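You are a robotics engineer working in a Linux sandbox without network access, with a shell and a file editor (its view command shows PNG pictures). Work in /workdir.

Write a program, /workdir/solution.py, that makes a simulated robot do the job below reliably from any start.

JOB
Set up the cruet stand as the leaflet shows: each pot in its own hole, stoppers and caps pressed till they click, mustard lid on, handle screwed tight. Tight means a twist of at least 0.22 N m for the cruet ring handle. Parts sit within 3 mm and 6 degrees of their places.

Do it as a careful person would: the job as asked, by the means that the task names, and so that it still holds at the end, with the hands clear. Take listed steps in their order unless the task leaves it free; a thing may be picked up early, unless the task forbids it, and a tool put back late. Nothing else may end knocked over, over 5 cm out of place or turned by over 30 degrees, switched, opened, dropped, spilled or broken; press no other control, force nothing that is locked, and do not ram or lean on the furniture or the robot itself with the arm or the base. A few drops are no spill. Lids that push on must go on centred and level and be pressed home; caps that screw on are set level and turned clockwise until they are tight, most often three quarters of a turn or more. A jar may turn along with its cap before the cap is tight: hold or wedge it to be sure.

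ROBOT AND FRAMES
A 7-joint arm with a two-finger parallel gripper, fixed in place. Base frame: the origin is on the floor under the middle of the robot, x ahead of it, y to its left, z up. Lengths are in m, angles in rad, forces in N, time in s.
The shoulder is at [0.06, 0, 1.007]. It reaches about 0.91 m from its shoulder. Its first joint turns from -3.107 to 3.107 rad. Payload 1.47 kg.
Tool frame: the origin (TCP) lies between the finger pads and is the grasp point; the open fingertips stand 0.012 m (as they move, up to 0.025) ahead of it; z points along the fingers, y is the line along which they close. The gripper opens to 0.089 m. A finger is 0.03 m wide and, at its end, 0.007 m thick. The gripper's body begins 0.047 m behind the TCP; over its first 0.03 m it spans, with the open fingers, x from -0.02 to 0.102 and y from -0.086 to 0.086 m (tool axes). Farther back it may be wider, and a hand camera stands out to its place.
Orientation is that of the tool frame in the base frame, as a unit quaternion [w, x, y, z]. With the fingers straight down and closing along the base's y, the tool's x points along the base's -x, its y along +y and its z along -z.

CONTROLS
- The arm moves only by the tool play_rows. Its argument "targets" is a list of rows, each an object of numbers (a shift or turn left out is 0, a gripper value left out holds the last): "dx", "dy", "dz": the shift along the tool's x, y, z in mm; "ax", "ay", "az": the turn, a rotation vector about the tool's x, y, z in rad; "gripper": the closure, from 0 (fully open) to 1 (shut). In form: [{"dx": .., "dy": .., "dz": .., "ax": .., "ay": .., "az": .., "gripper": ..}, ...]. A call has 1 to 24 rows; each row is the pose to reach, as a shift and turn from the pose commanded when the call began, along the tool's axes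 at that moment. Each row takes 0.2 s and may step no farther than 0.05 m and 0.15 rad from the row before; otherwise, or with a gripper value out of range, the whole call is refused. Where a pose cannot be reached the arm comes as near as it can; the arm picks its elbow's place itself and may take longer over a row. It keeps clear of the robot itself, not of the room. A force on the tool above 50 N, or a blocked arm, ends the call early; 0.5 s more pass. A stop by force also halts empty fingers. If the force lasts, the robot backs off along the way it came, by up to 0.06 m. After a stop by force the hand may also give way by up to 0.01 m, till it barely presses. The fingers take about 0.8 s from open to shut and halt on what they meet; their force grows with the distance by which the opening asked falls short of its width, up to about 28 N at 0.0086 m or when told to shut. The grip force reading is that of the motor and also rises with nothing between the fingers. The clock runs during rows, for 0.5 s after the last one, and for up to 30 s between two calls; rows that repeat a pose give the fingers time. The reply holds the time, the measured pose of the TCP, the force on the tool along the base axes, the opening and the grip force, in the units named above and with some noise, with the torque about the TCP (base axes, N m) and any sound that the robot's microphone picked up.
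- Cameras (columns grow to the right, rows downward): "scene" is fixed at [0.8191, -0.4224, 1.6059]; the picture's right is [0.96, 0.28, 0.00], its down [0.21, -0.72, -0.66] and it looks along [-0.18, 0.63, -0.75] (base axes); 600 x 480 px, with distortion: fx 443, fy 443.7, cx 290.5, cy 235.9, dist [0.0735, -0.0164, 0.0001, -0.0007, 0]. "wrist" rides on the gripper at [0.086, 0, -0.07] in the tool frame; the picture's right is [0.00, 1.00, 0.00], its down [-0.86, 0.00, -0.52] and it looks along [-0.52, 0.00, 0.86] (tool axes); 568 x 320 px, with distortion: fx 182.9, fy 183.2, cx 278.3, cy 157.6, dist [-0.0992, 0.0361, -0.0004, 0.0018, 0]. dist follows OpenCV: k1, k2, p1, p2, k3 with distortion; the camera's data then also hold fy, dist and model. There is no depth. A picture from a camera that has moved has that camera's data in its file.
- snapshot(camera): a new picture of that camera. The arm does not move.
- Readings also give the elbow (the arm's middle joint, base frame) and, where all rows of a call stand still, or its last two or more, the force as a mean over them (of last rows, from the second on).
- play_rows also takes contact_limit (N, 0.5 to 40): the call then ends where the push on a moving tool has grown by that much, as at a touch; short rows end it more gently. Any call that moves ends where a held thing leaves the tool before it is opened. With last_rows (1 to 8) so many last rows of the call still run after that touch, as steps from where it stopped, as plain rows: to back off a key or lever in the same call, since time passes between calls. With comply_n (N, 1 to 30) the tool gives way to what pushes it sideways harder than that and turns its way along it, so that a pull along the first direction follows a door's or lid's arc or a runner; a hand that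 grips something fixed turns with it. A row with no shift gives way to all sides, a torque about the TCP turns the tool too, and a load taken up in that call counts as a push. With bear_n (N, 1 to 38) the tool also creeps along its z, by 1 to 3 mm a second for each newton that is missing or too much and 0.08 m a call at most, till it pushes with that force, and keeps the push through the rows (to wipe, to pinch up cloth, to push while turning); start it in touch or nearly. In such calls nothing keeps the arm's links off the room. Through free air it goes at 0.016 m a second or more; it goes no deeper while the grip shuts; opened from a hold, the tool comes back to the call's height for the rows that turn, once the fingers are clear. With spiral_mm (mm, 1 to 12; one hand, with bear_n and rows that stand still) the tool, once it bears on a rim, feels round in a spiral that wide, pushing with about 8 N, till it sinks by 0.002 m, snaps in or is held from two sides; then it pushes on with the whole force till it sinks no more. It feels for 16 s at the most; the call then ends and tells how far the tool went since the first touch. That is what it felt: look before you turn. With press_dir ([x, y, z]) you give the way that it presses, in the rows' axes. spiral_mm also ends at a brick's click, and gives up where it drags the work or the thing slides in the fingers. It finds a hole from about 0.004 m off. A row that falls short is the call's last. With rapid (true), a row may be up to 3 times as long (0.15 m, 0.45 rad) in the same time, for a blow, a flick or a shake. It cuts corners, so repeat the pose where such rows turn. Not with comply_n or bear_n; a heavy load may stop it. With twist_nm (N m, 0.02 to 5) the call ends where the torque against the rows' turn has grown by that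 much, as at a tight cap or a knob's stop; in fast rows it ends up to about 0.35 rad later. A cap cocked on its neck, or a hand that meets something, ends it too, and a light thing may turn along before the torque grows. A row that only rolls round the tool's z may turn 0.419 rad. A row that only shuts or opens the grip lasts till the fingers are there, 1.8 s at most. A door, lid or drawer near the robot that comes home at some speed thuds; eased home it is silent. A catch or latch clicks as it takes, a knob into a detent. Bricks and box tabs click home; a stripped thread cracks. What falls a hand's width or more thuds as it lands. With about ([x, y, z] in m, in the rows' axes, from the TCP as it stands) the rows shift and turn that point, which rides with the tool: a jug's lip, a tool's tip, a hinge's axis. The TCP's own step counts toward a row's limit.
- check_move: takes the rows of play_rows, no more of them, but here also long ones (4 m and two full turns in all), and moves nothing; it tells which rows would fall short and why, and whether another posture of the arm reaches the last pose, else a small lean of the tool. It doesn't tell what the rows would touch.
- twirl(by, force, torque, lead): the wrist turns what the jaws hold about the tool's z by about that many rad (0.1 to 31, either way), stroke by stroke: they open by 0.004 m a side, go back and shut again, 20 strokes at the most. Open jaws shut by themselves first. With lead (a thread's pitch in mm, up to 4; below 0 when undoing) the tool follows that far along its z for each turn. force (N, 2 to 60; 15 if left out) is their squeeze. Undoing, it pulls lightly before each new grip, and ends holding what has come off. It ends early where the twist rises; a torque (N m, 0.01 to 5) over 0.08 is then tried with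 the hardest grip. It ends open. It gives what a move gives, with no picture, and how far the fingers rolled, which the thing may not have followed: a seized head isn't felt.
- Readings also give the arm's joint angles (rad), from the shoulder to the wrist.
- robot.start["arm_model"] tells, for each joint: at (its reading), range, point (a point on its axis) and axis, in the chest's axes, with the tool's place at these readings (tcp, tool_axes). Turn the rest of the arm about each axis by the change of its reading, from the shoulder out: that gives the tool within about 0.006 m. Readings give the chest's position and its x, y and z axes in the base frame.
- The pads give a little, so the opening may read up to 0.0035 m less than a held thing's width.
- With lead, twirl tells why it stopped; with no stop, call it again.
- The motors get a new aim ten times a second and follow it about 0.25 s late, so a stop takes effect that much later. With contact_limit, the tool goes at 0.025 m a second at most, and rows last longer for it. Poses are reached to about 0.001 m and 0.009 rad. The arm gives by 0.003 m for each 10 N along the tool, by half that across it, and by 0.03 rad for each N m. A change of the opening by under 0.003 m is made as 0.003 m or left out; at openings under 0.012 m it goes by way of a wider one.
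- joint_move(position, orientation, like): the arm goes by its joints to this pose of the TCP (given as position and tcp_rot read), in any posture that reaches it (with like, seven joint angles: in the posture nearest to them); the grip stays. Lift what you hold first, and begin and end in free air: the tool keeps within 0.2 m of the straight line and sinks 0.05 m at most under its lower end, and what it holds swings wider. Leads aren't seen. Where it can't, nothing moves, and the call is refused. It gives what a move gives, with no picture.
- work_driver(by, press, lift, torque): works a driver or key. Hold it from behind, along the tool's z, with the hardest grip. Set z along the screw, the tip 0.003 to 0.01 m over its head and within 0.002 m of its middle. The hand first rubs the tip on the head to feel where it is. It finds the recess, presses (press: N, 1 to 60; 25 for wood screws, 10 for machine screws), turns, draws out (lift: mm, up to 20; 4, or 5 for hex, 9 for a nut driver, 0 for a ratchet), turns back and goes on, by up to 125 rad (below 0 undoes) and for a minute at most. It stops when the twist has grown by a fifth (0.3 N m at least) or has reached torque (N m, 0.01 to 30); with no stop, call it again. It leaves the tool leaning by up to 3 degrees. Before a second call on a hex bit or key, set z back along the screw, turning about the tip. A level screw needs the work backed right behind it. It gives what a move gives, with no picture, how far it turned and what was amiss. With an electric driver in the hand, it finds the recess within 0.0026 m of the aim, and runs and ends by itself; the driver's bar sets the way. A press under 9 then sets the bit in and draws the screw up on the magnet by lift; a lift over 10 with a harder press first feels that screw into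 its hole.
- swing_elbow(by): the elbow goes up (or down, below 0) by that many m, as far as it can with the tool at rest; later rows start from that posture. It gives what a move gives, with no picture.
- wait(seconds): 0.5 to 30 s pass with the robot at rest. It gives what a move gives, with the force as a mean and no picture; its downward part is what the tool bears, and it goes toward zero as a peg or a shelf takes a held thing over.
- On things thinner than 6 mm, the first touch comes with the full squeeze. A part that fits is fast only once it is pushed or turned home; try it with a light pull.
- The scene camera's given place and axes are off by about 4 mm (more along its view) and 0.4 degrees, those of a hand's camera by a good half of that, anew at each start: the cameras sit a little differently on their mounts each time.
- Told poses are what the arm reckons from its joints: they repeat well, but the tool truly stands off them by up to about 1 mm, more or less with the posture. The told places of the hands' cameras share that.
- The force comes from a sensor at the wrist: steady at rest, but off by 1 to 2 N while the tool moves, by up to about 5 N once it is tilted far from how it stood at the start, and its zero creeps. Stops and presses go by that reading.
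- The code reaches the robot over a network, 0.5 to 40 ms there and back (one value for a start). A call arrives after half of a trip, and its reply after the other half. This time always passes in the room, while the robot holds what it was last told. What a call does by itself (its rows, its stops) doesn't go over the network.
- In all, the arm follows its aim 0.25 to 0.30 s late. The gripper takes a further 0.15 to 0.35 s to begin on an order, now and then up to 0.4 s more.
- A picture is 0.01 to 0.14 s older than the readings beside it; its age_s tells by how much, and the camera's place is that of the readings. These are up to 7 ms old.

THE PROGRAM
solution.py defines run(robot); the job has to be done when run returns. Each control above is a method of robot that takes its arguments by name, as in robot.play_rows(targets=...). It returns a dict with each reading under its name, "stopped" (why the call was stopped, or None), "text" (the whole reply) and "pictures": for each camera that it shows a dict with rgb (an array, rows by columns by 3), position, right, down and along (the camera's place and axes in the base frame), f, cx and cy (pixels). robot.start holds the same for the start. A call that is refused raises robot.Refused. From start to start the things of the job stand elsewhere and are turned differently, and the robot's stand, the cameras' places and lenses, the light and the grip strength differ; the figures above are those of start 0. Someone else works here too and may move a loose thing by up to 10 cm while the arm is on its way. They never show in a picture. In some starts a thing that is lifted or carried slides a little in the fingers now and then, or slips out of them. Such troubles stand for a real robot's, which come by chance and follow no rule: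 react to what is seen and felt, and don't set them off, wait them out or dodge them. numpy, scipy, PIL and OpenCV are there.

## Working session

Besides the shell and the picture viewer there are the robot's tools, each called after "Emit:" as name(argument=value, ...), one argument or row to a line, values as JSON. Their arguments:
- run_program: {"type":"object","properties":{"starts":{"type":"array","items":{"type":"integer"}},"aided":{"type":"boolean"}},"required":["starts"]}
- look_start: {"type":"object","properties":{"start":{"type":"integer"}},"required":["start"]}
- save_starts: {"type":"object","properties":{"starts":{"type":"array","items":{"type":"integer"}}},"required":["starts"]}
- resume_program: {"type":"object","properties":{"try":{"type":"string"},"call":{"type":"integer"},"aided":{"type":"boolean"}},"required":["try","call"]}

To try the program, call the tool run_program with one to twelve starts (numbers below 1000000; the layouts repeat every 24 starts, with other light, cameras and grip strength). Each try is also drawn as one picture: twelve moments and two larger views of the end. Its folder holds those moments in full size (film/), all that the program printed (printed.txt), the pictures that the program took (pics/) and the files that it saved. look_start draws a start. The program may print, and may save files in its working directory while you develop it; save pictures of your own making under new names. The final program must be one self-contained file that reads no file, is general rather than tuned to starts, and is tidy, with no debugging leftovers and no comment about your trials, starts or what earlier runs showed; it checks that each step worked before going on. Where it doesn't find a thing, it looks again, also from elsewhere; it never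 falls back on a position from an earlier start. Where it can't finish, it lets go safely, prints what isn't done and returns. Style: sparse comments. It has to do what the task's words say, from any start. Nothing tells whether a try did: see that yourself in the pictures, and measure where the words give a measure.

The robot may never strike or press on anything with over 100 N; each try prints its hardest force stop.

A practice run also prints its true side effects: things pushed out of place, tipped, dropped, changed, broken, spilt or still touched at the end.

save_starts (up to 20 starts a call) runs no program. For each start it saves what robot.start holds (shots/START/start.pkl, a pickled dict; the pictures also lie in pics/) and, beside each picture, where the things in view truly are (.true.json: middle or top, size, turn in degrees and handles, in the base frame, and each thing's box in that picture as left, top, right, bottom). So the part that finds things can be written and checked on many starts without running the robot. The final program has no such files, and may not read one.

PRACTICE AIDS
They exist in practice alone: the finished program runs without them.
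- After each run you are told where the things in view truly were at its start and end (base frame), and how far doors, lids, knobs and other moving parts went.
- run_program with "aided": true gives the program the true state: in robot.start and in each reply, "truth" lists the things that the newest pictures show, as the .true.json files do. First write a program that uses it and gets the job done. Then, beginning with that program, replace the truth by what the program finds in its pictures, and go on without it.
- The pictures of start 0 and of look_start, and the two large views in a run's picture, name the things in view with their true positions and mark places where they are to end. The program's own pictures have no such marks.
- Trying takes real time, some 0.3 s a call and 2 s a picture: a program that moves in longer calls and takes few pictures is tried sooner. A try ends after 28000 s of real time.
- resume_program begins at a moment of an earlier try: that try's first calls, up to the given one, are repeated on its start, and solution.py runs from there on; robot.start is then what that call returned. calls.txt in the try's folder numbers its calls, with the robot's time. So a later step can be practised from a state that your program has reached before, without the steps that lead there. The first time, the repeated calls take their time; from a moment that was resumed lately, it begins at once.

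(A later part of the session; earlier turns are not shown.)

```bash
cd /workdir/dev; cat p4_view.py p5_fit.py
```

```text
from p3_arm import *  # DEV


# ---------------------------------------------------------------- pictures

ROWS = 288  # below this row the wrist camera sees only the palm


def fold(x):
    h, w, c = x.shape
    return x.reshape(h // 2, 2, w // 2, 2, c).transpose(0, 2, 1, 3, 4).reshape(h // 2, w // 2, 4 * c)


def unfold(x):
    h, w, c = x.shape
    return x.reshape(h, w, 2, 2, c // 4).transpose(0, 2, 1, 3, 4).reshape(2 * h, 2 * w, c // 4)


class Segmenter:
    """A small U-Net that gives, for each pixel, the share that each class covers."""

    def __init__(self, weights=None):
        if weights is None and 'WEIGHTS' not in globals():  # DEV
            weights = dev_weights()  # DEV
        if weights is None:
            stored = np.load(io.BytesIO(base64.b85decode(WEIGHTS)))
            weights = [(stored[f'w{i}'] * stored[f's{i}'], stored[f'b{i}']) for i in range(len(stored) // 3)]
        self.weights = weights

    def __call__(self, rgb):
        layers = iter(self.weights)

        def mix(x):
            w, b = next(layers)
            return x @ w + b

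        def conv(x):
            (w, b), (rows, cols, _), padded = next(layers), x.shape, np.pad(x, ((1, 1), (1, 1), (0, 0)))
            return np.maximum(b + sum(padded[i:i + rows, j:j + cols] @ w[i, j] for i in range(3) for j in range(3)), 0)

        cols = rgb.shape[1]
        x = np.pad(rgb, ((0, 0), (0, -cols % 16), (0, 0)), 'edge').astype(np.float32)
        x = conv(conv(fold(np.sqrt(x) / 3 - 3.3)))
        skips = []
        for _ in range(3):
            skips.append(x)
            x = mix(fold(x))
            x = x + conv(conv(x))
        while skips:
            x = unfold(mix(x)) + skips.pop()
            x = x + conv(x)
        x = unfold(mix(conv(x)))[:, :cols]
        shares = np.exp(x[..., :-1] - x[..., :-1].max(-1, keepdims=True))
        shares = np.dstack([shares[..., 1:] / shares.sum(-1, keepdims=True), 0.5 + 0.5 * np.tanh(x[..., -1] / 2)])
        return dict(zip(CLASSES, np.ascontiguousarray(np.moveaxis(np.round(255 * shares).astype(np.uint8), -1, 0))))


def camera_pose(picture):
    return frame(rot(rotvec(np.array([picture['right'], picture['down'], picture['along']]).T)), picture['position'])


class View:
    """A wrist picture, segmented, with the camera's place."""

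    def __init__(self, picture, maps, tool, width, mount):
        self.told = camera_pose(picture)
        self.lens = np.array([[picture['f'], 0, picture['cx']], [0, picture['fy'], picture['cy']], [0, 0, 1]])
        self.dist, self.size = np.array(picture['dist'], float), (ROWS, picture['rgb'].shape[1])
        self.maps, self.tool, self.width, self.mount = maps, tool, width, mount
        self.outlines, self.carried = {}, []

    @property
    def T(self):
        return self.told @ self.mount

    def project(self, points):
        """Pixels of the points, and which of them lie in the picture."""
        p = apply(inv(self.T), points)
        z = np.maximum(p[..., 2], 0.4 * norm(p))
        x, y = p[..., 0] / z, p[..., 1] / z
        (k1, k2, p1, p2, k3), r2 = self.dist, x * x + y * y
        scale = 1 + r2 * (k1 + r2 * (k2 + r2 * k3)) + 2 * (p1 * y + p2 * x)
        uv = np.stack([x * scale + p2 * r2, y * scale + p1 * r2], -1) * self.lens.diagonal()[:2] + self.lens[:2, 2]
        return uv, (z == p[..., 2]) & (uv >= 0).all(-1) & (uv <= np.array(self.size[::-1]) - 1).all(-1)

    def rays(self, uv):
        """Directions of the pixels in the camera's frame."""
        if not len(uv):
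            return np.zeros((0, 3))
        xy = cv2.undistortPointsIter(uv[:, None].astype(float), self.lens, self.dist, None, None, (1, 20, 0))[:, 0]
        return unit(np.c_[xy, np.ones(len(xy))])

    @cached_property
    def open(self):
        """The pixels that the fingers leave free."""
        mask = np.ones(self.size, np.uint8)
        w, t = self.width / 2 / MM, tip_depth(self.width) / MM
        slabs = (((15.5, w, w + 7.5, t + 0.5), (15.5, w, w + 7.5, t - 39)),
                 ((11, w + 6, w + 14, t - 7), (11, w + 4, w + 16, t - 38)),
                 ((14, w + 2, w + 19, t - 38), (14, w + 2, w + 23, t - 55)),
                 ((13, w + 6, w + 25, t - 48), (13, 30, max(w + 38, 62), -58)),
                 ((14, w + 2, w + 16, t - 44), (14, 8, 32, -55)))
        for slab, side in itertools.product(slabs, (-1, 1)):
            corners = [(s * x, side * y, z) for x, y0, y1, z in slab for s in (-1, 1) for y in (y0, y1)]
            uv = self.project(apply(self.tool, np.array(corners) * MM))[0]
            cv2.fillConvexPoly(mask, cv2.convexHull(np.round(uv).astype(np.int32)), 0)
        return cv2.erode(mask, np.ones((3, 3))).astype(bool)

    def share(self, name, uv, inside=True):
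        """The class's share at the pixels, and which of them can be seen."""
        u, v = np.moveaxis(np.clip(np.round(uv).astype(int), 0, np.array(self.size[::-1]) - 1), -1, 0)
        return self.maps[name][v, u] / 255, inside & self.open[v, u]

    def outline(self, name):
        """Rays through the class's borders, to a fraction of a pixel, and how sharp the border is there."""
        if name not in self.outlines:
            m = self.maps[name].astype(np.float32) / 255 - 0.5
            points, sharpness = [], []
            for step in ((0, 1), (1, 0)):
                a, b = m[:m.shape[0] - step[0], :m.shape[1] - step[1]], m[step[0]:, step[1]:]
                v, u = np.nonzero((a * b < 0) & self.open[step[0]:, step[1]:])
                a, b = a[v, u], b[v, u]
                points.append(np.c_[u, v] + (a / (a - b))[:, None] * step[::-1])
                sharpness.append(np.abs(a - b))
            self.outlines[name] = self.rays(np.vstack(points)), np.concatenate(sharpness)
        return self.outlines[name]
from p4_view import *  # DEV


# ---------------------------------------------------------------- finding things in pictures

PIXEL = 1 / 183
FREE = np.array([0.03, 0.03, 0.03, 1.0, 1.0, 1.0])  # how far a pose may stray: x, y, z and the three turns
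FLAT = np.array([0.03, 0.03, 1e-5, 1e-4, 1e-4, 1.0])
LEVEL = np.array([0.03, 0.03, 5e-4, 1e-4, 1e-4, 1.0])
STILL = np.array([3e-4, 3e-4, 1e-5, 1e-4, 1e-4, 0.002])
SNUG = np.array([0.001, 0.001, 3e-4, 1e-4, 1e-4, 1.0])
FLIP = frame(rot([np.pi, 0, 0]))


def nearest(thing, origins, rays, limit=np.inf, rounds=3):
    """How far along each ray it passes closest to the thing, and how close."""
    half, rows = KINDS[thing.kind].bound, np.arange(len(rays))
    t, limit = ((thing.middle - origins) * rays).sum(-1), np.reshape(limit, (-1, 1))
    for count in [int(9 + half / 0.004) if half < 0.15 else 25] + [7] * rounds:
        ts = np.clip(t[:, None] + np.linspace(-half, half, count), 0.02, limit)
        d = thing.distance(origins[..., None, :] + rays[:, None] * ts[..., None])
        k = d.argmin(1)
        t, half = ts[rows, k], 2 * half / (count - 1)
    return t, d[rows, k]


def on_marks(thing, origins, rays):
    """The same for the edges of the thing's marks, with the way out of the mark."""
    x, y, z, radius, facing = np.array(KINDS[thing.kind].marks).T
    towards = (rays @ thing.axis)[:, None]
    centres = apply(thing.T, np.c_[x, y, z] * MM) - origins[..., None, :]
    t = (centres @ thing.axis) / np.where(np.abs(towards) < 1e-3, 1e-3, towards)
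    off = rays[:, None] * t[..., None] - centres
    d = np.where((towards * facing < -0.12) & (t > 0), norm(off) - radius * MM, 1.0)
    rows, k = np.arange(len(rays)), d.argmin(1)
    out = unit(off[rows, k])
    out = out - thing.axis * (out * rays).sum(-1, keepdims=True) / np.where(np.abs(towards) < 0.1, 1, towards)
    return np.maximum(t[rows, k], 0.02), d[rows, k] / norm(out), unit(out)


def passes(thing, origin, rays, margin):
    to = thing.middle - origin
    return (rays @ to > 0) & (norm(np.cross(rays, to)) < KINDS[thing.kind].bound + margin) | (norm(to) < KINDS[thing.kind].bound)


def hidden(origin, rays, t, others):
    covered = np.zeros(len(rays), bool)
    for other in others:
        near = passes(other, origin, rays, 0.003) & ~covered
        if other.kind not in BOARDS and near.any():
            along, d = nearest(other, origin, rays[near], t[near] - 4 * MM, 1)
            covered[near] = d < 0.5 * MM + along * PIXEL
    return covered


class Edges:
    """The rays along a thing's outline and marks in some views, and the pose that it is expected near."""

    def __init__(self, thing, views, others, leeway=FREE, axes=np.eye(3), most=150):
        self.thing, self.views, self.leeway, self.axes, self.anchor = thing, views, leeway, axes, thing.T
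        found = [np.zeros((0, 6))]
        for (i, view), mark in itertools.product(enumerate(views), range(1 + bool(KINDS[thing.kind].marks))):
            own, sharpness = view.outline('mark' if mark else thing.label)
            origin, rays = view.T[:3, 3], own @ view.T[:3, :3].T
            keep = np.flatnonzero(passes(thing, origin, rays, 0.008))
            keep = keep[np.linspace(0, len(keep) - 1, min(len(keep), most)).astype(int)]
            if len(keep):
                t = (on_marks if mark else nearest)(thing, origin, rays[keep])[0]
                keep = keep[~hidden(origin, rays[keep], t, others + view.carried)]
                weight = np.minimum(sharpness[keep] / 0.5, 1) ** 2 * min(1, 30 / (len(keep) + 1))
                found.append(np.c_[own[keep], weight, np.tile([i, mark], (len(keep), 1))])
        found = np.vstack(found)
        self.own, self.weight, self.index, self.mark = found[:, :3], found[:, 3], found[:, 4].astype(int), found[:, 5] > 0

    def equations(self, scale):
        """Weighted misses in pixels, and how they change with the thing's pose and with the camera's mount."""
        cameras = np.array([view.T for view in self.views])[self.index]
        R, origins = cameras[:, :3, :3], cameras[:, :3, 3]
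        rays = (R @ self.own[..., None])[..., 0]
        thing, mark = self.thing, self.mark
        t, d, out = np.zeros(len(rays)), np.zeros(len(rays)), np.zeros_like(rays)
        t[~mark], d[~mark] = nearest(thing, origins[~mark], rays[~mark])
        out[~mark] = slope(thing.distance, (origins + rays * t[:, None])[~mark])
        if mark.any():
            t[mark], d[mark], out[mark] = on_marks(thing, origins[mark], rays[mark])
        out -= rays * (out * rays).sum(-1, keepdims=True)
        self.miss = d / (t * PIXEL)
        root = np.sqrt(self.weight) * (norm(out) > 0.25) / (1 + (self.miss / scale) ** 2) / 0.4
        out, arm = unit(out) * (root / (t * PIXEL))[:, None], rays * t[:, None]
        by_pose = -np.hstack([out @ self.axes, np.cross(origins + arm - thing.middle, out) @ self.axes])
        by_mount = np.hstack([(v[:, None] @ R)[:, 0] for v in (out, np.cross(arm, out))])
        return self.miss * root, by_pose, by_mount

    def strayed(self):
        anchor = Thing(self.thing.kind, self.anchor)
        return np.r_[(self.thing.middle - anchor.middle) @ self.axes, rotvec((self.thing.T @ inv(anchor.T))[:3, :3]) @ self.axes]

    def shift(self, step):
        middle, axis, turn = self.thing.middle, self.thing.axis, self.axes @ step[3:]
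        R = rot(turn - axis * (axis @ turn) * (self.thing.kind in TURNED))
        self.thing.T = frame(R, middle + self.axes @ step[:3] - R @ middle) @ self.thing.T


def fit(edges, scales=(6, 4, 3, 2, 1.5, 1.2, 1.2), mount=None, slack=(0.004,) * 3 + (0.006,) * 3):
    """Moves the things, and the camera's mount if given, till their outlines match."""
    prior = np.concatenate([e.leeway for e in edges] + [[1e-7] * 6 if mount is None else slack]) ** -2.0
    for scale in scales:
        off = np.zeros(6) if mount is None else np.r_[mount[:3, 3], rotvec(mount[:3, :3])]
        H, g = np.diag(prior), prior * np.concatenate([e.strayed() for e in edges] + [off])
        for i, e in enumerate(edges):
            miss, by_pose, by_mount = e.equations(scale)
            J, own = np.hstack([by_pose, by_mount]), np.r_[6 * i:6 * i + 6, -6:0]
            H[np.ix_(own, own)] += J.T @ J
            g[own] += J.T @ miss
        damping = np.tile([0.004] * 3 + [0.12] * 3, len(edges) + 1) ** -2.0
        step = -np.linalg.solve(H + np.diag(damping), g).reshape(-1, 6)
        for e, own in zip(edges, step):
            e.shift(own * (1.3 if scale > 1.5 else 1))
        if mount is not None:
            mount[:] = mount @ frame(rot(step[-1, 3:]), step[-1, :3])


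class Patch:
    """Pixels round a thing in some views, to tell how well a pose explains them."""

    def __init__(self, thing, views, others, across=30):
        self.parts, bound = [], KINDS[thing.kind].bound
        shell = thing.middle + bound * unit(np.array(list(itertools.product((-1, 0, 1), repeat=3)), float))
        for view in views:
            uv = np.clip(view.project(shell)[0], 0, np.array(view.size[::-1]) - 1)
            low, high = uv.min(0), uv.max(0)
            step = max(1, np.sqrt(np.prod(high - low)) / across)
            uv = np.round(np.mgrid[low[0]:high[0]:step, low[1]:high[1]:step].reshape(2, -1).T)
            (share, free), marks = view.share(thing.label, uv), view.share('mark', uv)[0]
            origin, rays = view.T[:3, 3], view.rays(uv) @ view.T[:3, :3].T
            free &= passes(thing, origin, rays, 0)
            if free.any():
                t = nearest(thing, origin, rays[free], rounds=1)[0]
                free[free] = (share[free] > 0.5) | ~hidden(origin, rays[free], t, others + view.carried)
            self.parts.append((origin, rays[free], share[free], (marks * share)[free]))

    def overlaps(self, thing):
        """For each view the area that model and picture share, and the area that either covers."""
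        sums = np.zeros((len(self.parts), 2))
        for total, (origin, rays, share, marks) in zip(sums, self.parts):
            if len(rays):
                layers = [(nearest(thing, origin, rays, rounds=2), share, 1)]
                if KINDS[thing.kind].marks:
                    layers.append((on_marks(thing, origin, rays), marks, 1.5))
                for (t, d, *_), seen, weight in layers:
                    model = np.clip(0.5 - d / (t * PIXEL), 0, 1)
                    total += weight * np.array([np.minimum(model, seen).sum(), np.maximum(model, seen).sum()])
        return sums

    def agreement(self, thing):
        shared, either = self.overlaps(thing).sum(0)
        return shared / (either + 3)


class Votes:
    """A grid over the table that tells where the views agree on a class."""
    CELL = 0.01

    def __init__(self, views, centre, half, height):
        self.corner = np.r_[centre[:2] - half, TABLE + self.CELL / 2]
        counts = np.round(np.array([2 * half, 2 * half, height]) / self.CELL).astype(int)
        grid = self.corner + self.CELL * np.moveaxis(np.indices(counts), 0, -1)
        self.views, self.pixels = views, []
        for view in views:
            uv, inside = view.project(grid)
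            u, v = np.moveaxis(np.round(uv * inside[..., None]).astype(np.int32), -1, 0)
            self.pixels.append((v * view.size[1] + u, inside & view.open[v, u]))

    def of(self, label):
        total, count, best = 0, 0, 0
        for view, (pixel, free) in zip(self.views, self.pixels):
            share = view.maps[label].ravel()[pixel] * free / np.float32(255)
            total, count, best = total + share, count + free, np.maximum(best, share)
        return (total - best) / np.maximum(count - 1, 1).astype(np.float32) * (count > 1)

    def spots(self, kind, most, lift=0.0):
        """Likely poses: big things level and that far above the table, parts upright at any height."""
        size, votes = KINDS[kind], self.of(Thing(kind, None).label)
        if size.bound < 0.1:
            score, yaws = ndimage.gaussian_filter(votes, size.bound / 2.2 / self.CELL, mode='constant'), None
        else:
            skin = Thing(kind, frame(p=UP * lift)).skin(260)
            padded, (nx, ny, nz) = np.pad(np.moveaxis(votes, 2, 0), ((0, 0), (25, 25), (25, 25))), votes.shape
            yaws = np.arange(0, 360, 7.5) * DEG
            cells = np.round(apply(turn_z(yaws), skin) / self.CELL + [25, 25, -0.45]).astype(int)
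            score = np.dstack([sum(padded[min(k, nz - 1), i:i + nx, j:j + ny] for i, j, k in c) for c in cells]) / len(skin)
        found = []
        while len(found) < most and score.max() > 0.04:
            i, j, k = np.unravel_index(score.argmax(), score.shape)
            p = self.corner + self.CELL * np.array([i, j, k])
            if yaws is None:
                found.append(frame(p=p - UP * size.height / 2))
            else:
                found.append(frame(rot(UP * yaws[k]), [p[0], p[1], TABLE + lift]))
            r = int(np.ceil(size.radius * (1.3 if yaws is None else 0.9) / self.CELL))
            score[max(i - r, 0):i + r + 1, max(j - r, 0):j + r + 1] = 0
        return found


def about_middle(kind, T, turns):
    centre = frame(p=UP * KINDS[kind].height / 2)
    return T @ centre @ turns @ inv(centre)


def guesses(kind, T):
    """Poses about the same middle from which to start fitting."""
    if KINDS[kind].bound > 0.1:
        return T @ turn_z(np.arange(0, 360, 30 if kind == 'leaflet' else 90) * DEG)
    lying = turn_z(np.arange(8) * 45 * DEG) @ frame(rot([90 * DEG, 0, 0]))
    ends = turn_z(np.arange(3) * 60 * DEG) if kind == 'handle' else np.array([np.eye(4), FLIP])
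    upright = frame(p=Thing(kind, T).middle - UP * KINDS[kind].height / 2)
    return np.concatenate([[T], about_middle(kind, upright, np.concatenate([ends, lying]))])


def leeway_of(kind):
    if kind == 'gallery':
        return np.array([0.03, 0.03, 0.01, 0.15, 0.15, 1.0])
    return FLAT if KINDS[kind].bound > 0.1 else FREE


def refine(thing, views, others, leeway=None, scales=(3, 2, 1.5, 1.2, 1.2), **options):
    fit([Edges(thing, views, others, leeway_of(thing.kind) if leeway is None else leeway, **options)], scales)
    return thing


def standing(thing, way, height):
    """The thing stood on one end, with that end at the height."""
    R = swing(thing.axis, way * UP) @ thing.T[:3, :3]
    return Thing(thing.kind, frame(R, [*thing.middle[:2], height + KINDS[thing.kind].height * (way < 0)]))


def unlikely(thing, others, views):
    """A penalty for reaching into the table or a board, or for hanging in the air."""
    slack = min(0.02 * min(norm(view.T[:3, 3] - thing.middle) for view in views), 0.008)
    points = thing.skin(120)
    ground = np.c_[points[:, :2], np.full(len(points), TABLE + 0.004)]
    for board in others:
        if board.kind in BOARDS:
            ground[board.distance(ground) < -0.0035, 2] = TABLE + 0.012
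    sunk, afloat = (ground - points)[:, 2].max() - 0.004, clearance(as_balls(points), others)
    return np.clip((max(sunk, afloat * (thing.kind != 'gallery')) / slack - 1) * 0.12, 0, 0.3)


def identify(kind, T, views, others, seat=None):
    """The pose near T that best explains the views, how well it does, and its lead over quite different poses."""
    tries = [Thing(kind, guess) for guess in guesses(kind, T)]
    patch = Patch(tries[0], views, others)
    edges = Edges(tries[0], views, others, leeway_of(kind), most=40)
    for thing in tries:
        edges.thing, edges.anchor = thing, thing.T
        fit([edges], (10, 6, 4, 3, 2, 2))
    tries = [refine(thing, views, others, most=80) for thing in sorted(tries, key=patch.agreement)[-3:]]
    best, small = max(tries, key=patch.agreement), KINDS[kind].bound < 0.1
    if small:
        tries.append(refine(Thing(kind, about_middle(kind, best.T, FLIP)), views, others, most=80))
        floor = floor_under(best.middle, others)
        tries += [refine(standing(best, way, floor), views, others, LEVEL, most=80) for way in (1, -1)]
        if seat is not None and norm(seat - best.middle) < 0.08:
            tries.append(refine(Thing(kind, frame(standing(best, 1, 0).T[:3, :3], seat)), views, others, SNUG, most=80))
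    patch = Patch(best, views, others, 45)
    scores = np.array([patch.agreement(thing) - unlikely(thing, others, views) for thing in tries])
    scores[4:] += 0.02
    scores[6:] += 0.15 * (1 - scores.max())
    best = tries[scores.argmax()]
    turn = np.array([angle_between(*(t.axis if small else t.T[:3, 0] for t in (thing, best))) for thing in tries])
    rivals = scores[(turn > 50 * DEG) & ((turn < 130 * DEG) | (kind != 'sleeve'))]
    return best, scores.max(), scores.max() - rivals.max(initial=0)


def presence(view, thing, others):
    """How much of the thing the view should show, and how much of that it does show."""
    points, origin = thing.skin(60), view.T[:3, 3]
    share, free = view.share(thing.label, *view.project(points))
    if free.any():
        sight = points[free] - origin
        free[free] = ~hidden(origin, unit(sight), norm(sight), others + view.carried)
    return free.mean(), share[free].sum() / max(free.sum(), 1)
```

```bash
cd /workdir/dev; cat p6_eyes.py p7_plan.py
```

```text
from p5_fit import *  # DEV


# ---------------------------------------------------------------- keeping track of the things

PARTS = ('sleeve', 'mustard', 'pepper', 'salt', 'lid', 'cap', 'cap', 'vinegar', 'oil', 'stopper', 'stopper', 'handle')
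# Stations of a sweep over the table: bearing from the shoulder, reach, the camera's heading against the bearing, tilt.
SWEEP = ((85, 0.53, -90, -10), (55, 0.53, -90, -10), (25, 0.53, -90, -10), (-20, 0.53, 90, -10), (10, 0.53, 90, -10),
         (40, 0.53, 90, -10), (40, 0.5, -20, 15), (0, 0.5, 20, 15))


class Eyes:
    """Keeps the things' poses up to date from the wrist camera."""

    def __init__(self, arm):
        self.arm, self.things, self.segment, self.mount = arm, arm.things, Segmenter(), np.eye(4)
        self.camera = inv(arm.T) @ camera_pose(arm.robot.start['pictures']['wrist'])

    def others(self, thing):
        return [other for other in self.things if other is not thing and other is not self.arm.held]

    def named(self, kind):
        return [thing for thing in self.things if thing.kind == kind]

    @property
    def stand(self):
        """The part of the stand that is best seen."""
        return next(thing for kind in ('gallery', 'foot') for thing in self.named(kind) if thing.placed)

    def look(self):
        picture, held = self.arm.robot.snapshot(camera='wrist')['pictures']['wrist'], self.arm.held
        tool = camera_pose(picture) @ inv(self.camera)
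        view = View(picture, self.segment(picture['rgb'][:ROWS]), tool, self.arm.width, self.mount)
        if held:
            self.check_hold(view)
            view.carried = [Thing(held.kind, tool @ self.arm.hold)]
        log_view(self, picture, view)  # DEV
        return view

    def glance(self, point, distance, earlier=(), about=None):
        """Looks at the point from a free place, and from another side than the earlier views did."""
        yaw, tilt, right, down, far = grid(np.arange(16) * 22.5 * DEG, np.array([-20, 0, 20, 40]) * DEG,
                                           [-0.45, 0, 0.45], [-0.6, -0.45] if self.arm.held else [-0.3, -0.05],
                                           [1, 1.25, 1.6])
        R, ray = tool_rot(yaw, tilt), unit(np.c_[right, down, np.ones_like(far)])
        T = frame(R, point - (R @ apply(self.camera, ray * distance * far[:, None])[..., None])[..., 0])
        back = unit((T @ self.camera)[:, :3, 3] - point)
        cost = 2.5 * (far - 1) + 0.6 * np.abs(right) + 0.4 * np.abs(tilt) + np.abs(angle_between(back, UP) - 0.6)
        cost += 2 * hidden(point, back, distance * far, self.others(about))
        for view in earlier:
            cost += 4 * short_of(angle_between(back, view.T[:3, 3] - point), 50 * DEG) ** 2
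            cost += 0.3 * R[:, :, 0] @ view.tool[:3, 0]
        q, reached = self.arm.chain.postures(T)
        cost += 0.35 * np.abs(q - self.arm.q)[:, :6].max(1) + 0.08 * np.abs(q - self.arm.q)[:, 6]
        cost[~reached | (self.arm.gaps(q, self.arm.body())[0] < 0.025)] = np.inf
        for i in np.argsort(cost)[:8]:
            if np.isfinite(cost[i]) and self.arm.route(q[i]):
                self.arm.travel(T[i], q[i])
                return self.look()
        raise Trouble('there is no place to look from')

    def glances(self, point, distance, count, about=None):
        views = []
        for _ in range(count):
            views.append(self.glance(point, distance, views, about))
        return views

    def sweep(self, turn=0.0):
        views = []
        for bearing, reach, facing, tilt in SWEEP:
            bearing = (bearing + turn) * DEG
            place = self.arm.chain.shoulder * [1, 1, 0] + reach * level(bearing) + UP * (TABLE + 0.38)
            self.arm.travel(frame(tool_rot(bearing + facing * DEG, tilt * DEG), place))
            views.append(self.look())
        return views

    def survey(self):
        """Finds everything, and how the camera really sits on the hand."""
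        self.arm.floor = TABLE + KINDS['leaflet'].height
        self.arm.nudge(UP * max(0.0, TABLE + 0.35 - self.arm.T[2, 3]))
        views = []
        for turn in (0, 12, -12):
            views += self.sweep(turn)
            found = self.take_stock(views)
            if {'foot', 'leaflet', 'gallery'} <= {thing.kind for thing in found}:
                break
        else:
            raise Trouble('the foot, the gallery and the leaflet are not all to be found')
        self.things[:], self.arm.floor = found, TABLE
        log_things(self, 'survey')  # DEV
        foot = self.named('foot')[0]
        foot.placed = True
        views += self.examine(foot, 4)
        shown = {thing: [view for view in views if presence(view, thing, self.others(thing))[1] > 0.5]
                 for thing in self.things if thing.label in ('foot', 'gallery', 'board')}
        for scales in ((6, 4, 3, 2), (2, 1.5, 1.2, 1.2)):
            fit([Edges(thing, shown[thing], self.others(thing), leeway_of(thing.kind)) for thing in shown if shown[thing]],
                scales, self.mount)
        log('mount', self.mount[:3, 3] / MM, rotvec(self.mount[:3, :3]) / MM)  # DEV
        for thing in self.things:
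            if thing not in shown:
                refine(thing, views, self.others(thing), most=60)
        log_things(self, 'calibrated')  # DEV

    def take_stock(self, views):
        found, centre = [], self.arm.chain.shoulder + 0.48 * level(25 * DEG)
        low, high = Votes(views, centre, 0.6, 0.12), Votes(views, centre, 0.7, 0.27)
        for kind in ('foot', 'leaflet', 'gallery'):
            found += self.find(kind, high if kind == 'leaflet' else low, found)
        boards = [[identify(kind, T, views, found)[:2] for kind in BOARDS] for T in low.spots('rack', 2)]
        if len(boards) == 2:
            pairs = (boards[0][0], boards[1][1]), (boards[0][1], boards[1][0])
            found += [board for board, _ in max(pairs, key=lambda pair: pair[0][1] + pair[1][1])]
        for kind in PARTS:
            found += self.find(kind, low, found)
        return found

    @staticmethod
    def find(kind, votes, others, lift=None, enough=0.25):
        """The best thing of that kind in the votes' views that is not among the others, in a list."""
        spots = votes.spots(kind, 2 + 2 * (kind in PARTS), 0.016 * (kind == 'gallery') if lift is None else lift)
        twins = [other.middle for other in others if other.kind == kind]
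        found = [identify(kind, T, votes.views, others)[:2] for T in spots]
        log('  find', kind, [(np.round(t.middle, 3), round(a, 2)) for t, a in found])  # DEV
        found = [(thing, agreement) for thing, agreement in found if agreement > enough
                 and all(norm(thing.middle - twin) > 1.7 * KINDS[kind].radius for twin in twins)]
        return [max(found, key=lambda pair: pair[1])[0]] if found else []

    def search(self, kind, point, others, lift=None):
        """Looks for a thing round the point, then all over the table."""
        found = self.find(kind, Votes(self.glances(point, 0.3, 3), point, 0.25, 0.17), others, lift, 0.35)
        for turn in (6, -15):
            centre = self.arm.chain.shoulder + 0.48 * level(25 * DEG)
            found = found or self.find(kind, Votes(self.sweep(turn), centre, 0.6, 0.17), others, lift)
        if not found:
            raise Trouble(f'the {kind} is nowhere to be seen')
        return found[0]

    def seek(self, thing):
        """Finds a thing again that is not where it was."""
        log('SEEK', thing.kind)  # DEV
        if thing is not self.stand:
            thing.T = self.search(thing.kind, thing.middle, self.others(thing)).T
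            return
        loose = [other for other in self.others(thing) if not other.placed]
        T = self.search(thing.kind, thing.middle, loose, thing.T[2, 3] - TABLE).T
        turns = T @ turn_z(np.array([0, np.pi]))
        T = turns[(turns[:, :3, 0] @ thing.T[:3, 0]).argmax()] if thing.kind == 'gallery' else T
        self.move_stand(frame(rot(UP * heading(T[:3, 0])), [*T[:2, 3], thing.T[2, 3]]))

    def move_stand(self, T):
        change = T @ inv(self.stand.T)
        for thing in self.things:
            if thing.placed:
                thing.T = change @ thing.T

    def follow_stand(self, views):
        """Fits the stand anew; gives how far it has moved, which is infinite if it is not there."""
        stand, others = self.stand, self.others(self.stand)
        still = refine(Thing(stand.kind, stand.T), views, others, STILL)
        free = refine(Thing(stand.kind, stand.T), views, others, FLAT, (8, 5, 3, 2, 1.5, 1.2, 1.2))
        agreement = Patch(free, views[-1:], others).agreement
        now = free if agreement(free) > agreement(still) + 0.04 else still
        shift = norm(now.skin(20) - stand.skin(20)).max()
        log('  stand %s %.2f %.2f shift %.1f' % (stand.kind, agreement(still), agreement(free), shift / MM), log_error(now))  # DEV
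        if agreement(now) < 0.6:
            return np.inf
        self.move_stand(now.T)
        return shift

    def examine_stand(self, count=2):
        for _ in range(5):
            views = self.glances(self.stand.middle, 0.24, count, self.stand)
            shift = self.follow_stand(views)
            if shift < 5 * MM:
                return views
            if shift == np.inf:
                self.seek(self.stand)
        raise Trouble('the stand cannot be made out')

    def examine(self, thing, count=2, seat=None):
        """Fixes a thing's pose from close by, and gives the views; looks for it if it is not there."""
        views, tried, missed, bound = [], [], 0, KINDS[thing.kind].bound
        for _ in range(count + 9):
            view = self.glance(thing.middle, 0.125 + bound, tried[-4:], thing)
            tried.append(view)
            if presence(view, thing, self.others(thing))[1] < (0.6 if bound > 0.1 else 0.2):
                missed += 1
                if missed % 2 == 0:
                    self.seek(thing)
                    views = []
                continue
            views.append(view)
            if len(views) < 2:
                continue
            found, agreement, lead = identify(thing.kind, thing.T, views, self.others(thing), seat)
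            shared, either = Patch(found, views, self.others(thing)).overlaps(found).T
            each, thing.T = shared / (either + 3), found.T
            log('  examine %s %.2f lead %.2f' % (thing.kind, agreement, lead), each.round(2), log_error(thing))  # DEV
            if each.min() < 0.6 * each.max() or agreement < 0.45:
                del views[each.argmin()]
            elif len(views) >= count and (lead > 0.04 or len(views) >= 4):
                return views
        raise Trouble(f'the {thing.kind} cannot be made out')

    def notice(self, views, subject):
        """Updates the neighbours from the views; tells whether all of them are still there."""
        gone = []
        for thing in self.others(subject):
            if thing.label in ('board', 'leaflet') or thing.placed and thing is not self.stand:
                continue
            near = [view for view in views if norm(thing.middle - view.T[:3, 3]) < 0.38]
            seen = [(view, *presence(view, thing, self.others(thing))) for view in near]
            seen = [(view, share) for view, visible, share in seen if visible > (0.25 if thing.placed else 0.7)]
            if seen and max(share for _, share in seen) < (0.5 if thing.placed else 0.12):
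                gone.append(thing)
            elif len(seen) > 1 and thing.kind in PARTS and norm(thing.middle - subject.middle) < 0.16:
                found, agreement, _ = identify(thing.kind, thing.T, [view for view, _ in seen], self.others(thing))
                if agreement > 0.5:
                    thing.T = found.T
        for thing in gone:
            self.seek(thing)
        return not gone

    def confirm(self, thing, views):
        """Looks once more before the fingers go round the thing."""
        view, others = self.look(), self.others(thing)
        if presence(view, thing, others)[0] < 0.4:
            return
        now = refine(Thing(thing.kind, thing.T), [view], others, LEVEL * [1, 1, 1, 1, 1, 0.01], (8, 5, 3, 2, 1.5))
        agreement = Patch(now, [view], others).agreement(now)
        log('  confirm %.2f shift %.1f' % (agreement, norm(now.middle - thing.middle) / MM))  # DEV
        if norm(now.middle - thing.middle) > 3.5 * MM or agreement < 0.35:
            raise Trouble(f'the {thing.kind} is not where it was')
        refine(thing, views + [view], others, LEVEL if abs(thing.axis[2]) > 0.9999 else FREE)
        log('  confirmed', log_error(thing))  # DEV

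    def check_hold(self, view):
        """Corrects the pose of the held part in the fingers, where it may have slid down."""
        arm, (_, closing, ahead) = self.arm, view.tool[:3, :3].T
        down = unit(closing * closing[2] - UP + 1e-3 * ahead)
        axes, taken = np.c_[np.cross(closing, down), closing, down], Thing(arm.held.kind, view.tool @ arm.taken)
        firm = refine(Thing(taken.kind, taken.T), [view], [], np.array([3e-4, 1e-4, 3e-4, 0.002, 0.01, 0.002]), axes=axes)
        slid = refine(Thing(taken.kind, taken.T), [view], [], np.array([1e-4, 1e-4, 0.004, 0.002, 0.004, 0.002]),
                      (10, 6, 4, 3, 2, 1.5), axes=axes)
        agreement = Patch(firm, [view], [], 45).agreement
        log_hold(self, view, firm, slid, (agreement(firm), agreement(slid)))  # DEV
        if 3 * MM < norm(slid.middle - taken.middle) < 0.012 and agreement(slid) > max(agreement(taken) + 0.03, 0.65):
            arm.hold = arm.taken = inv(view.tool) @ slid.T
        elif norm(firm.middle - taken.middle) < 2 * MM and agreement(firm) > 0.65:
            arm.hold = inv(view.tool) @ firm.T
        arm.held.T = arm.T @ arm.hold
from p6_eyes import *  # DEV


# ---------------------------------------------------------------- choosing grips

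QUARTERS = (0, 90, 180, 270)
# Where a part may be gripped: half its width there, the heights from and to (mm), and the turns about its axis.
BANDS = {
    'sleeve': [(14, 0, 28, (0,))], 'mustard': [(20, 3, 54, (0,))], 'cap': [(17, 0, 13, (0,))],
    'salt': [(16.5, 2, 56, (0,))], 'pepper': [(16.5, 2, 56, (0,))],
    'oil': [(23.5, 3, 68, (0,))], 'vinegar': [(23.5, 3, 68, (0,))],
    'lid': [(7.8, 19, 25, (0,)), (20, 6, 9, (0,))], 'stopper': [(11.8, 11, 23.5, (0,))],
    'handle': [(5.8, 32, 70, (70, 90, 110, 250, 270, 290)), (4, 108, 123, (0, 180))],
    'gallery': [(13, 6, 30, QUARTERS)], 'foot': [(6, 22, 77, QUARTERS)],
}
# The tilts at which a part can be let go on the table, besides upright.
RESTS = {'gallery': (), 'handle': (97,), 'lid': (130,), 'stopper': (90, 105)}
TURNS = turn_z(np.arange(24) * 15 * DEG)
HOVER = 0.06
GAP = 1.5 * MM


@dataclass
class Grips:
    holds: np.ndarray  # the part's pose in the tool frame
    cost: np.ndarray
    width: float


@dataclass
class Way:
    """How the hand gets to a part, or away from it."""
    T: np.ndarray
    hold: np.ndarray
    width: float
    opening: float
    away: np.ndarray
    q: np.ndarray

    @property
    def pose(self):
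        return self.T @ self.hold


def own_gap(kind, holds, balls):
    return KINDS[kind].shape(apply(inv(holds), balls[:, :3])) - balls[:, 3]


@cache
def grips_on(kind, band):
    """Grips with the part's axis between the pads, at any lean and place on them."""
    half, low, high = np.multiply(band[:3], MM)
    tip, inset = tip_depth(2 * half), min(0.008, (high - low) / 2)
    lean, turn, height, x, depth = grid(np.arange(-170, 181, 10) * DEG, np.multiply(band[3], DEG),
                                        np.linspace(low + inset, high - inset, 1 + int((high - low) / 0.018)),
                                        np.arange(-12, 13, 6) * MM, np.array([2.5, 4.5, 7, 10, 13, 18]) * MM)
    R = rot(np.outer(np.pi - lean, [0, 1, 0])) @ rot(np.outer(turn, UP))
    holds = frame(R, np.c_[x, 0 * x, tip - depth] - R[:, :, 2] * height[:, None])
    heights = np.linspace(low, high, 30)
    line = apply(holds, np.outer(heights, UP))
    inside = np.minimum(0.015 - np.abs(line[..., 0]), 0.019 - np.abs(line[..., 2] - tip + 0.019))
    touching = inside > MM
    chord = touching.mean(1) * (high - low)
    lever = np.abs(touching @ heights / np.maximum(touching.sum(1), 1) - KINDS[kind].height / 2)
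    cost = 1.5 * short_of(chord, min(high - low, 0.026)) + 4 * short_of(inside.max(1), 0.012) ** 2 + lever / 0.06
    hand = hand_balls(2 * half)
    gaps = own_gap(kind, holds, hand)
    good = (chord > min(0.45 * (high - low), 0.01)) & (gaps > np.where(hand[:, 3] > 0, GAP, -0.4 * MM)).all(1)
    return Grips(holds[good], cost[good], 2 * half)


def alike(kind, T):
    """The poses in which the part looks the same."""
    poses = T @ TURNS if kind in TURNED else T[None]
    return np.concatenate([poses, about_middle(kind, poses, FLIP)]) if kind == 'sleeve' else poses


class Stance:
    """The ways to have the hand on a part in one of some poses; each is checked only when it comes into question."""

    def __init__(self, arm, part, grips, poses, rise=0.05, care=1.0, gap=GAP):
        self.chain, self.kind, self.grips, self.poses, self.rise, self.gap = arm.chain, part.kind, grips, poses, rise, gap
        others = [thing for thing in arm.things if thing is not part]
        self.fixed = [thing for thing in others if thing.label in ('board', 'foot', 'gallery')]
        self.loose = [thing for thing in others if thing not in self.fixed]
        T = poses[None, :, :3].astype(np.float32) @ inv(grips.holds)[:, None].astype(np.float32)
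        tilt, stretch = angle_between(T[..., 2], -UP), norm(T[..., 3] - 0.272 * T[..., 2] - self.chain.shoulder)
        hand = hand_balls(grips.width + 0.009)
        hand = hand[(hand[:, 3] > 0.015) | (hand[:, 2] == hand[:, 2].max())].astype(np.float32)
        possible = (tilt < 100 * DEG) & (stretch < 0.725)
        up = T[possible][:, 2]
        possible[possible] = up[:, 3] + (up[:, :3] @ hand[:, :3].T - hand[:, 3]).min(1) > TABLE + gap
        cost = care * (tilt / (50 * DEG)) ** 2 + 0.5 * np.maximum(-T[..., 2, 0], 0) + 8 * np.maximum(stretch - 0.66, 0)
        self.cost = np.where(possible, cost + 0.6, np.inf)
        self.unchecked, self.ways = possible, {}

    def tightness(self, T, balls, shifts):
        """A cost for how closely the balls pass things when the tool is shifted so."""
        balls = moved(T, balls)[:, None] + as_balls(shifts)[..., None, :]
        fixed = clearance(balls, self.fixed, 0.006).min(1)
        loose = clearance(balls, self.loose, 0.012, 0).min(1)
        return np.where(np.minimum(fixed, loose) > self.gap, short_of(fixed, 0.005) + 3 * short_of(loose, 0.012) ** 2, np.inf)

    def check(self, rows, cols):
        expected, width = self.cost[rows, cols] - 0.6, self.grips.width
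        self.unchecked[rows, cols], self.cost[rows, cols] = False, np.inf
        holds = self.grips.holds[rows]
        T = self.poses[cols] @ inv(holds)
        ok = np.isfinite(self.tightness(T, hand_balls(width + 0.009), np.zeros((1, 3))))
        if not ok.any():
            return
        q, reached = self.chain.postures(T[ok])
        reached &= self.chain.inverse(shifted(T[ok], UP * self.rise), q, 6)[1]
        reached &= clearance(self.chain.balls(q)[0], self.fixed + self.loose) > 0.01
        ok[ok] = reached
        if not ok.any():
            return
        rows, cols, expected, holds, T, q = rows[ok], cols[ok], expected[ok], holds[ok], T[ok], q[reached]
        carrying = self.tightness(T, hand_balls(width), np.outer(np.linspace(0, self.rise, 6), UP))
        closing, need = T[:, :3, 1], np.minimum(own_gap(self.kind, holds, hand_balls(width)).min(1) + 3 * MM, GAP)
        for away in (unit(UP - closing * closing[:, 2:]), -T[:, :3, 2]):
            shifts = away[:, None] * np.array([0, 0.15, 0.35, 0.65, 1])[:, None] * HOVER
            reached = self.chain.inverse(shifted(T, away * HOVER), q, 6)[1]
            for opening in (min(width + 0.02, OPEN), width + 0.009):
                hand = hand_balls(opening)
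                gap = own_gap(self.kind, inv(shifted(T[:, None], shifts)) @ self.poses[cols, None], hand).min((1, 2))
                cost = expected + np.maximum(carrying, self.tightness(T, hand, shifts)) + short_of(gap, 0.008)
                for i in np.flatnonzero(reached & (gap > need) & (cost < self.cost[rows, cols] - 1e-3)):
                    self.cost[rows[i], cols[i]] = cost[i]
                    self.ways[rows[i], cols[i]] = Way(T[i], holds[i], width, opening, away[i], q[i])


def cheapest(*stances, most=np.inf):
    """The cost of the best grip that serves all the stances, and its way for each; no ways if there is none."""
    while True:
        total = stances[0].grips.cost + sum(stance.cost.min(1) for stance in stances)
        row = total.argmin()
        if not total[row] < most:
            return np.inf, []
        unsure = [stance for stance in stances if stance.unchecked[row, stance.cost[row].argmin()]]
        if not unsure:
            return total[row], [stance.ways[row, stance.cost[row].argmin()] for stance in stances]
        stance = unsure[0]
        rows, cols = np.nonzero(stance.unchecked & (total < most)[:, None])
        first = np.argsort(total[rows] + stance.cost[rows, cols] - stance.cost.min(1)[rows])[:80]
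        stance.check(rows[first], cols[first])


def free_spots(things, part, shoulder):
    """Flat places for the part between the things on the table, the best first."""
    cell, size = 0.01, 300
    corner = shoulder[:2] - cell * size / 2
    height, within = np.full((size, size), TABLE), np.zeros((size, size), np.uint8)
    others = [thing for thing in things if thing is not part]
    for thing in others:
        skin = apply(thing.T, KINDS[thing.kind].skin)
        np.maximum.at(height, tuple(((skin[:, :2] - corner) / cell).astype(int).clip(0, size - 1).T), skin[:, 2])
    cv2.fillConvexPoly(within, cv2.convexHull(cv2.findNonZero(np.uint8(height > TABLE + 0.004))), 1)
    room = ndimage.distance_transform_edt(height < TABLE + 0.011) * cell - KINDS[part.kind].bound
    span = 2 * int(np.ceil(KINDS[part.kind].bound / cell)) + 1
    flat = ndimage.maximum_filter(height, span) - ndimage.minimum_filter(height, span) < 0.003
    points = np.dstack([corner + cell * (np.moveaxis(np.indices((size, size)), 0, -1) + 0.5), height])
    inland = ndimage.distance_transform_edt(within) * cell
    score = np.minimum(room, 0.08) + np.minimum(inland, 0.07) - 0.25 * np.abs(norm((points - shoulder)[..., :2]) - 0.52)
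    score -= 0.05 * norm(points - part.middle)
    score[~flat | (room < 0.015) | (inland < 0.03)] = -np.inf
    spots = []
    while len(spots) < 5 and np.isfinite(score.max()):
        spots.append(points[np.unravel_index(score.argmax(), score.shape)])
        score[norm(points - spots[-1]) < 0.05] = -np.inf
    return spots


def rests(kind, spot, shoulder, tilts=None):
    """For each way that the part can rest on the spot, the poses that amount to it."""
    inward = heading(shoulder - spot)
    for tilt in (0, *RESTS.get(kind, (90,))) if tilts is None else tilts:
        for turn in (0,) if tilt in (0, 180) else (0, 60, -60, 120, -120, 180):
            R = rot(UP * (inward + (turn + 90) * DEG)) @ rot([tilt * DEG, 0, 0])
            origin = -R[:, 2] * KINDS[kind].height / 2 * [1, 1, 0] - UP * (KINDS[kind].skin @ R[2]).min()
            T = frame(R, spot + origin)
            if tilt in (0, 180):
                yield T @ TURNS
            else:
                yield T @ turn_z(np.array([0, np.pi])) if kind == 'handle' else alike(kind, T)


class Planner:
    """Finds how to take a part to its seat: at once, or by way of a spot where it is taken anew."""

    def __init__(self, arm):
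        self.arm = arm

    def stances(self, part, poses, *demands):
        return [Stance(self.arm, part, grips_on(part.kind, band), poses, *demands) for band in BANDS[part.kind]]

    @staticmethod
    def leg(picks, places, most):
        options = [(cheapest(*pair, most=most - 2 * i), 2 * i) for i, pair in enumerate(zip(picks, places))]
        return min(((cost + extra, ways) for (cost, ways), extra in options), key=lambda option: option[0])

    def rests(self, part, tilts=None):
        for spot in free_spots(self.arm.things, part, self.arm.chain.shoulder):
            yield list(rests(part.kind, spot, self.arm.chain.shoulder, tilts))

    def plan(self, part, seats, rise, care):
        """The way to pick the part and the poses to take it to, if there is any."""
        picks, places = self.stances(part, alike(part.kind, part.T)), self.stances(part, seats, rise, care, 2 * GAP)
        cost, ways = self.leg(picks, places, 14)
        best = (cost, ways[0], seats) if ways else (20, None, None)
        aside = None
        for options in self.rests(part) if cost > 6 else ():
            for drop, poses in itertools.product((0, 5 * MM), options):
                first, ways = self.leg(picks, self.stances(part, shifted(poses, UP * drop)), best[0] - 3 - drop / 0.002)
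                if ways:
                    aside = aside or (ways[0], poses)
                    again = self.stances(part, alike(part.kind, shifted(ways[1].pose, -UP * drop)))
                    first += 1 + drop / 0.002
                    total = first + self.leg(again, places, best[0] - first)[0]
                    best = (total, ways[0], poses) if total < best[0] else best
            if best[1]:
                break
        log('  plan %s direct %.1f best %.1f' % (part.kind, cost, best[0]), 'staged' if best[2] is not seats else '')  # DEV
        return best[1:] if best[1] else aside or self.aside(part)

    def aside(self, part):
        """The same to get the part to any free spot; none if it cannot be gripped."""
        picks = self.stances(part, alike(part.kind, part.T))
        for options in itertools.chain(self.rests(part), self.rests(part, (180,))):
            for poses in options:
                ways = self.leg(picks, self.stances(part, poses), 14)[1]
                if ways:
                    return ways[0], poses
        return None

    def placing(self, poses, drops, rise=0.05, care=1.0):
        """The way to put the held part in one of the poses, or to let it go just over them, if there is one."""
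        grips = Grips(self.arm.hold[None], np.zeros(1), self.arm.width + MM)
        for drop in drops:
            ways = cheapest(Stance(self.arm, self.arm.held, grips, shifted(poses, UP * drop), rise, care, GAP / 2))[1]
            if ways:
                return ways[0]
        return None
```

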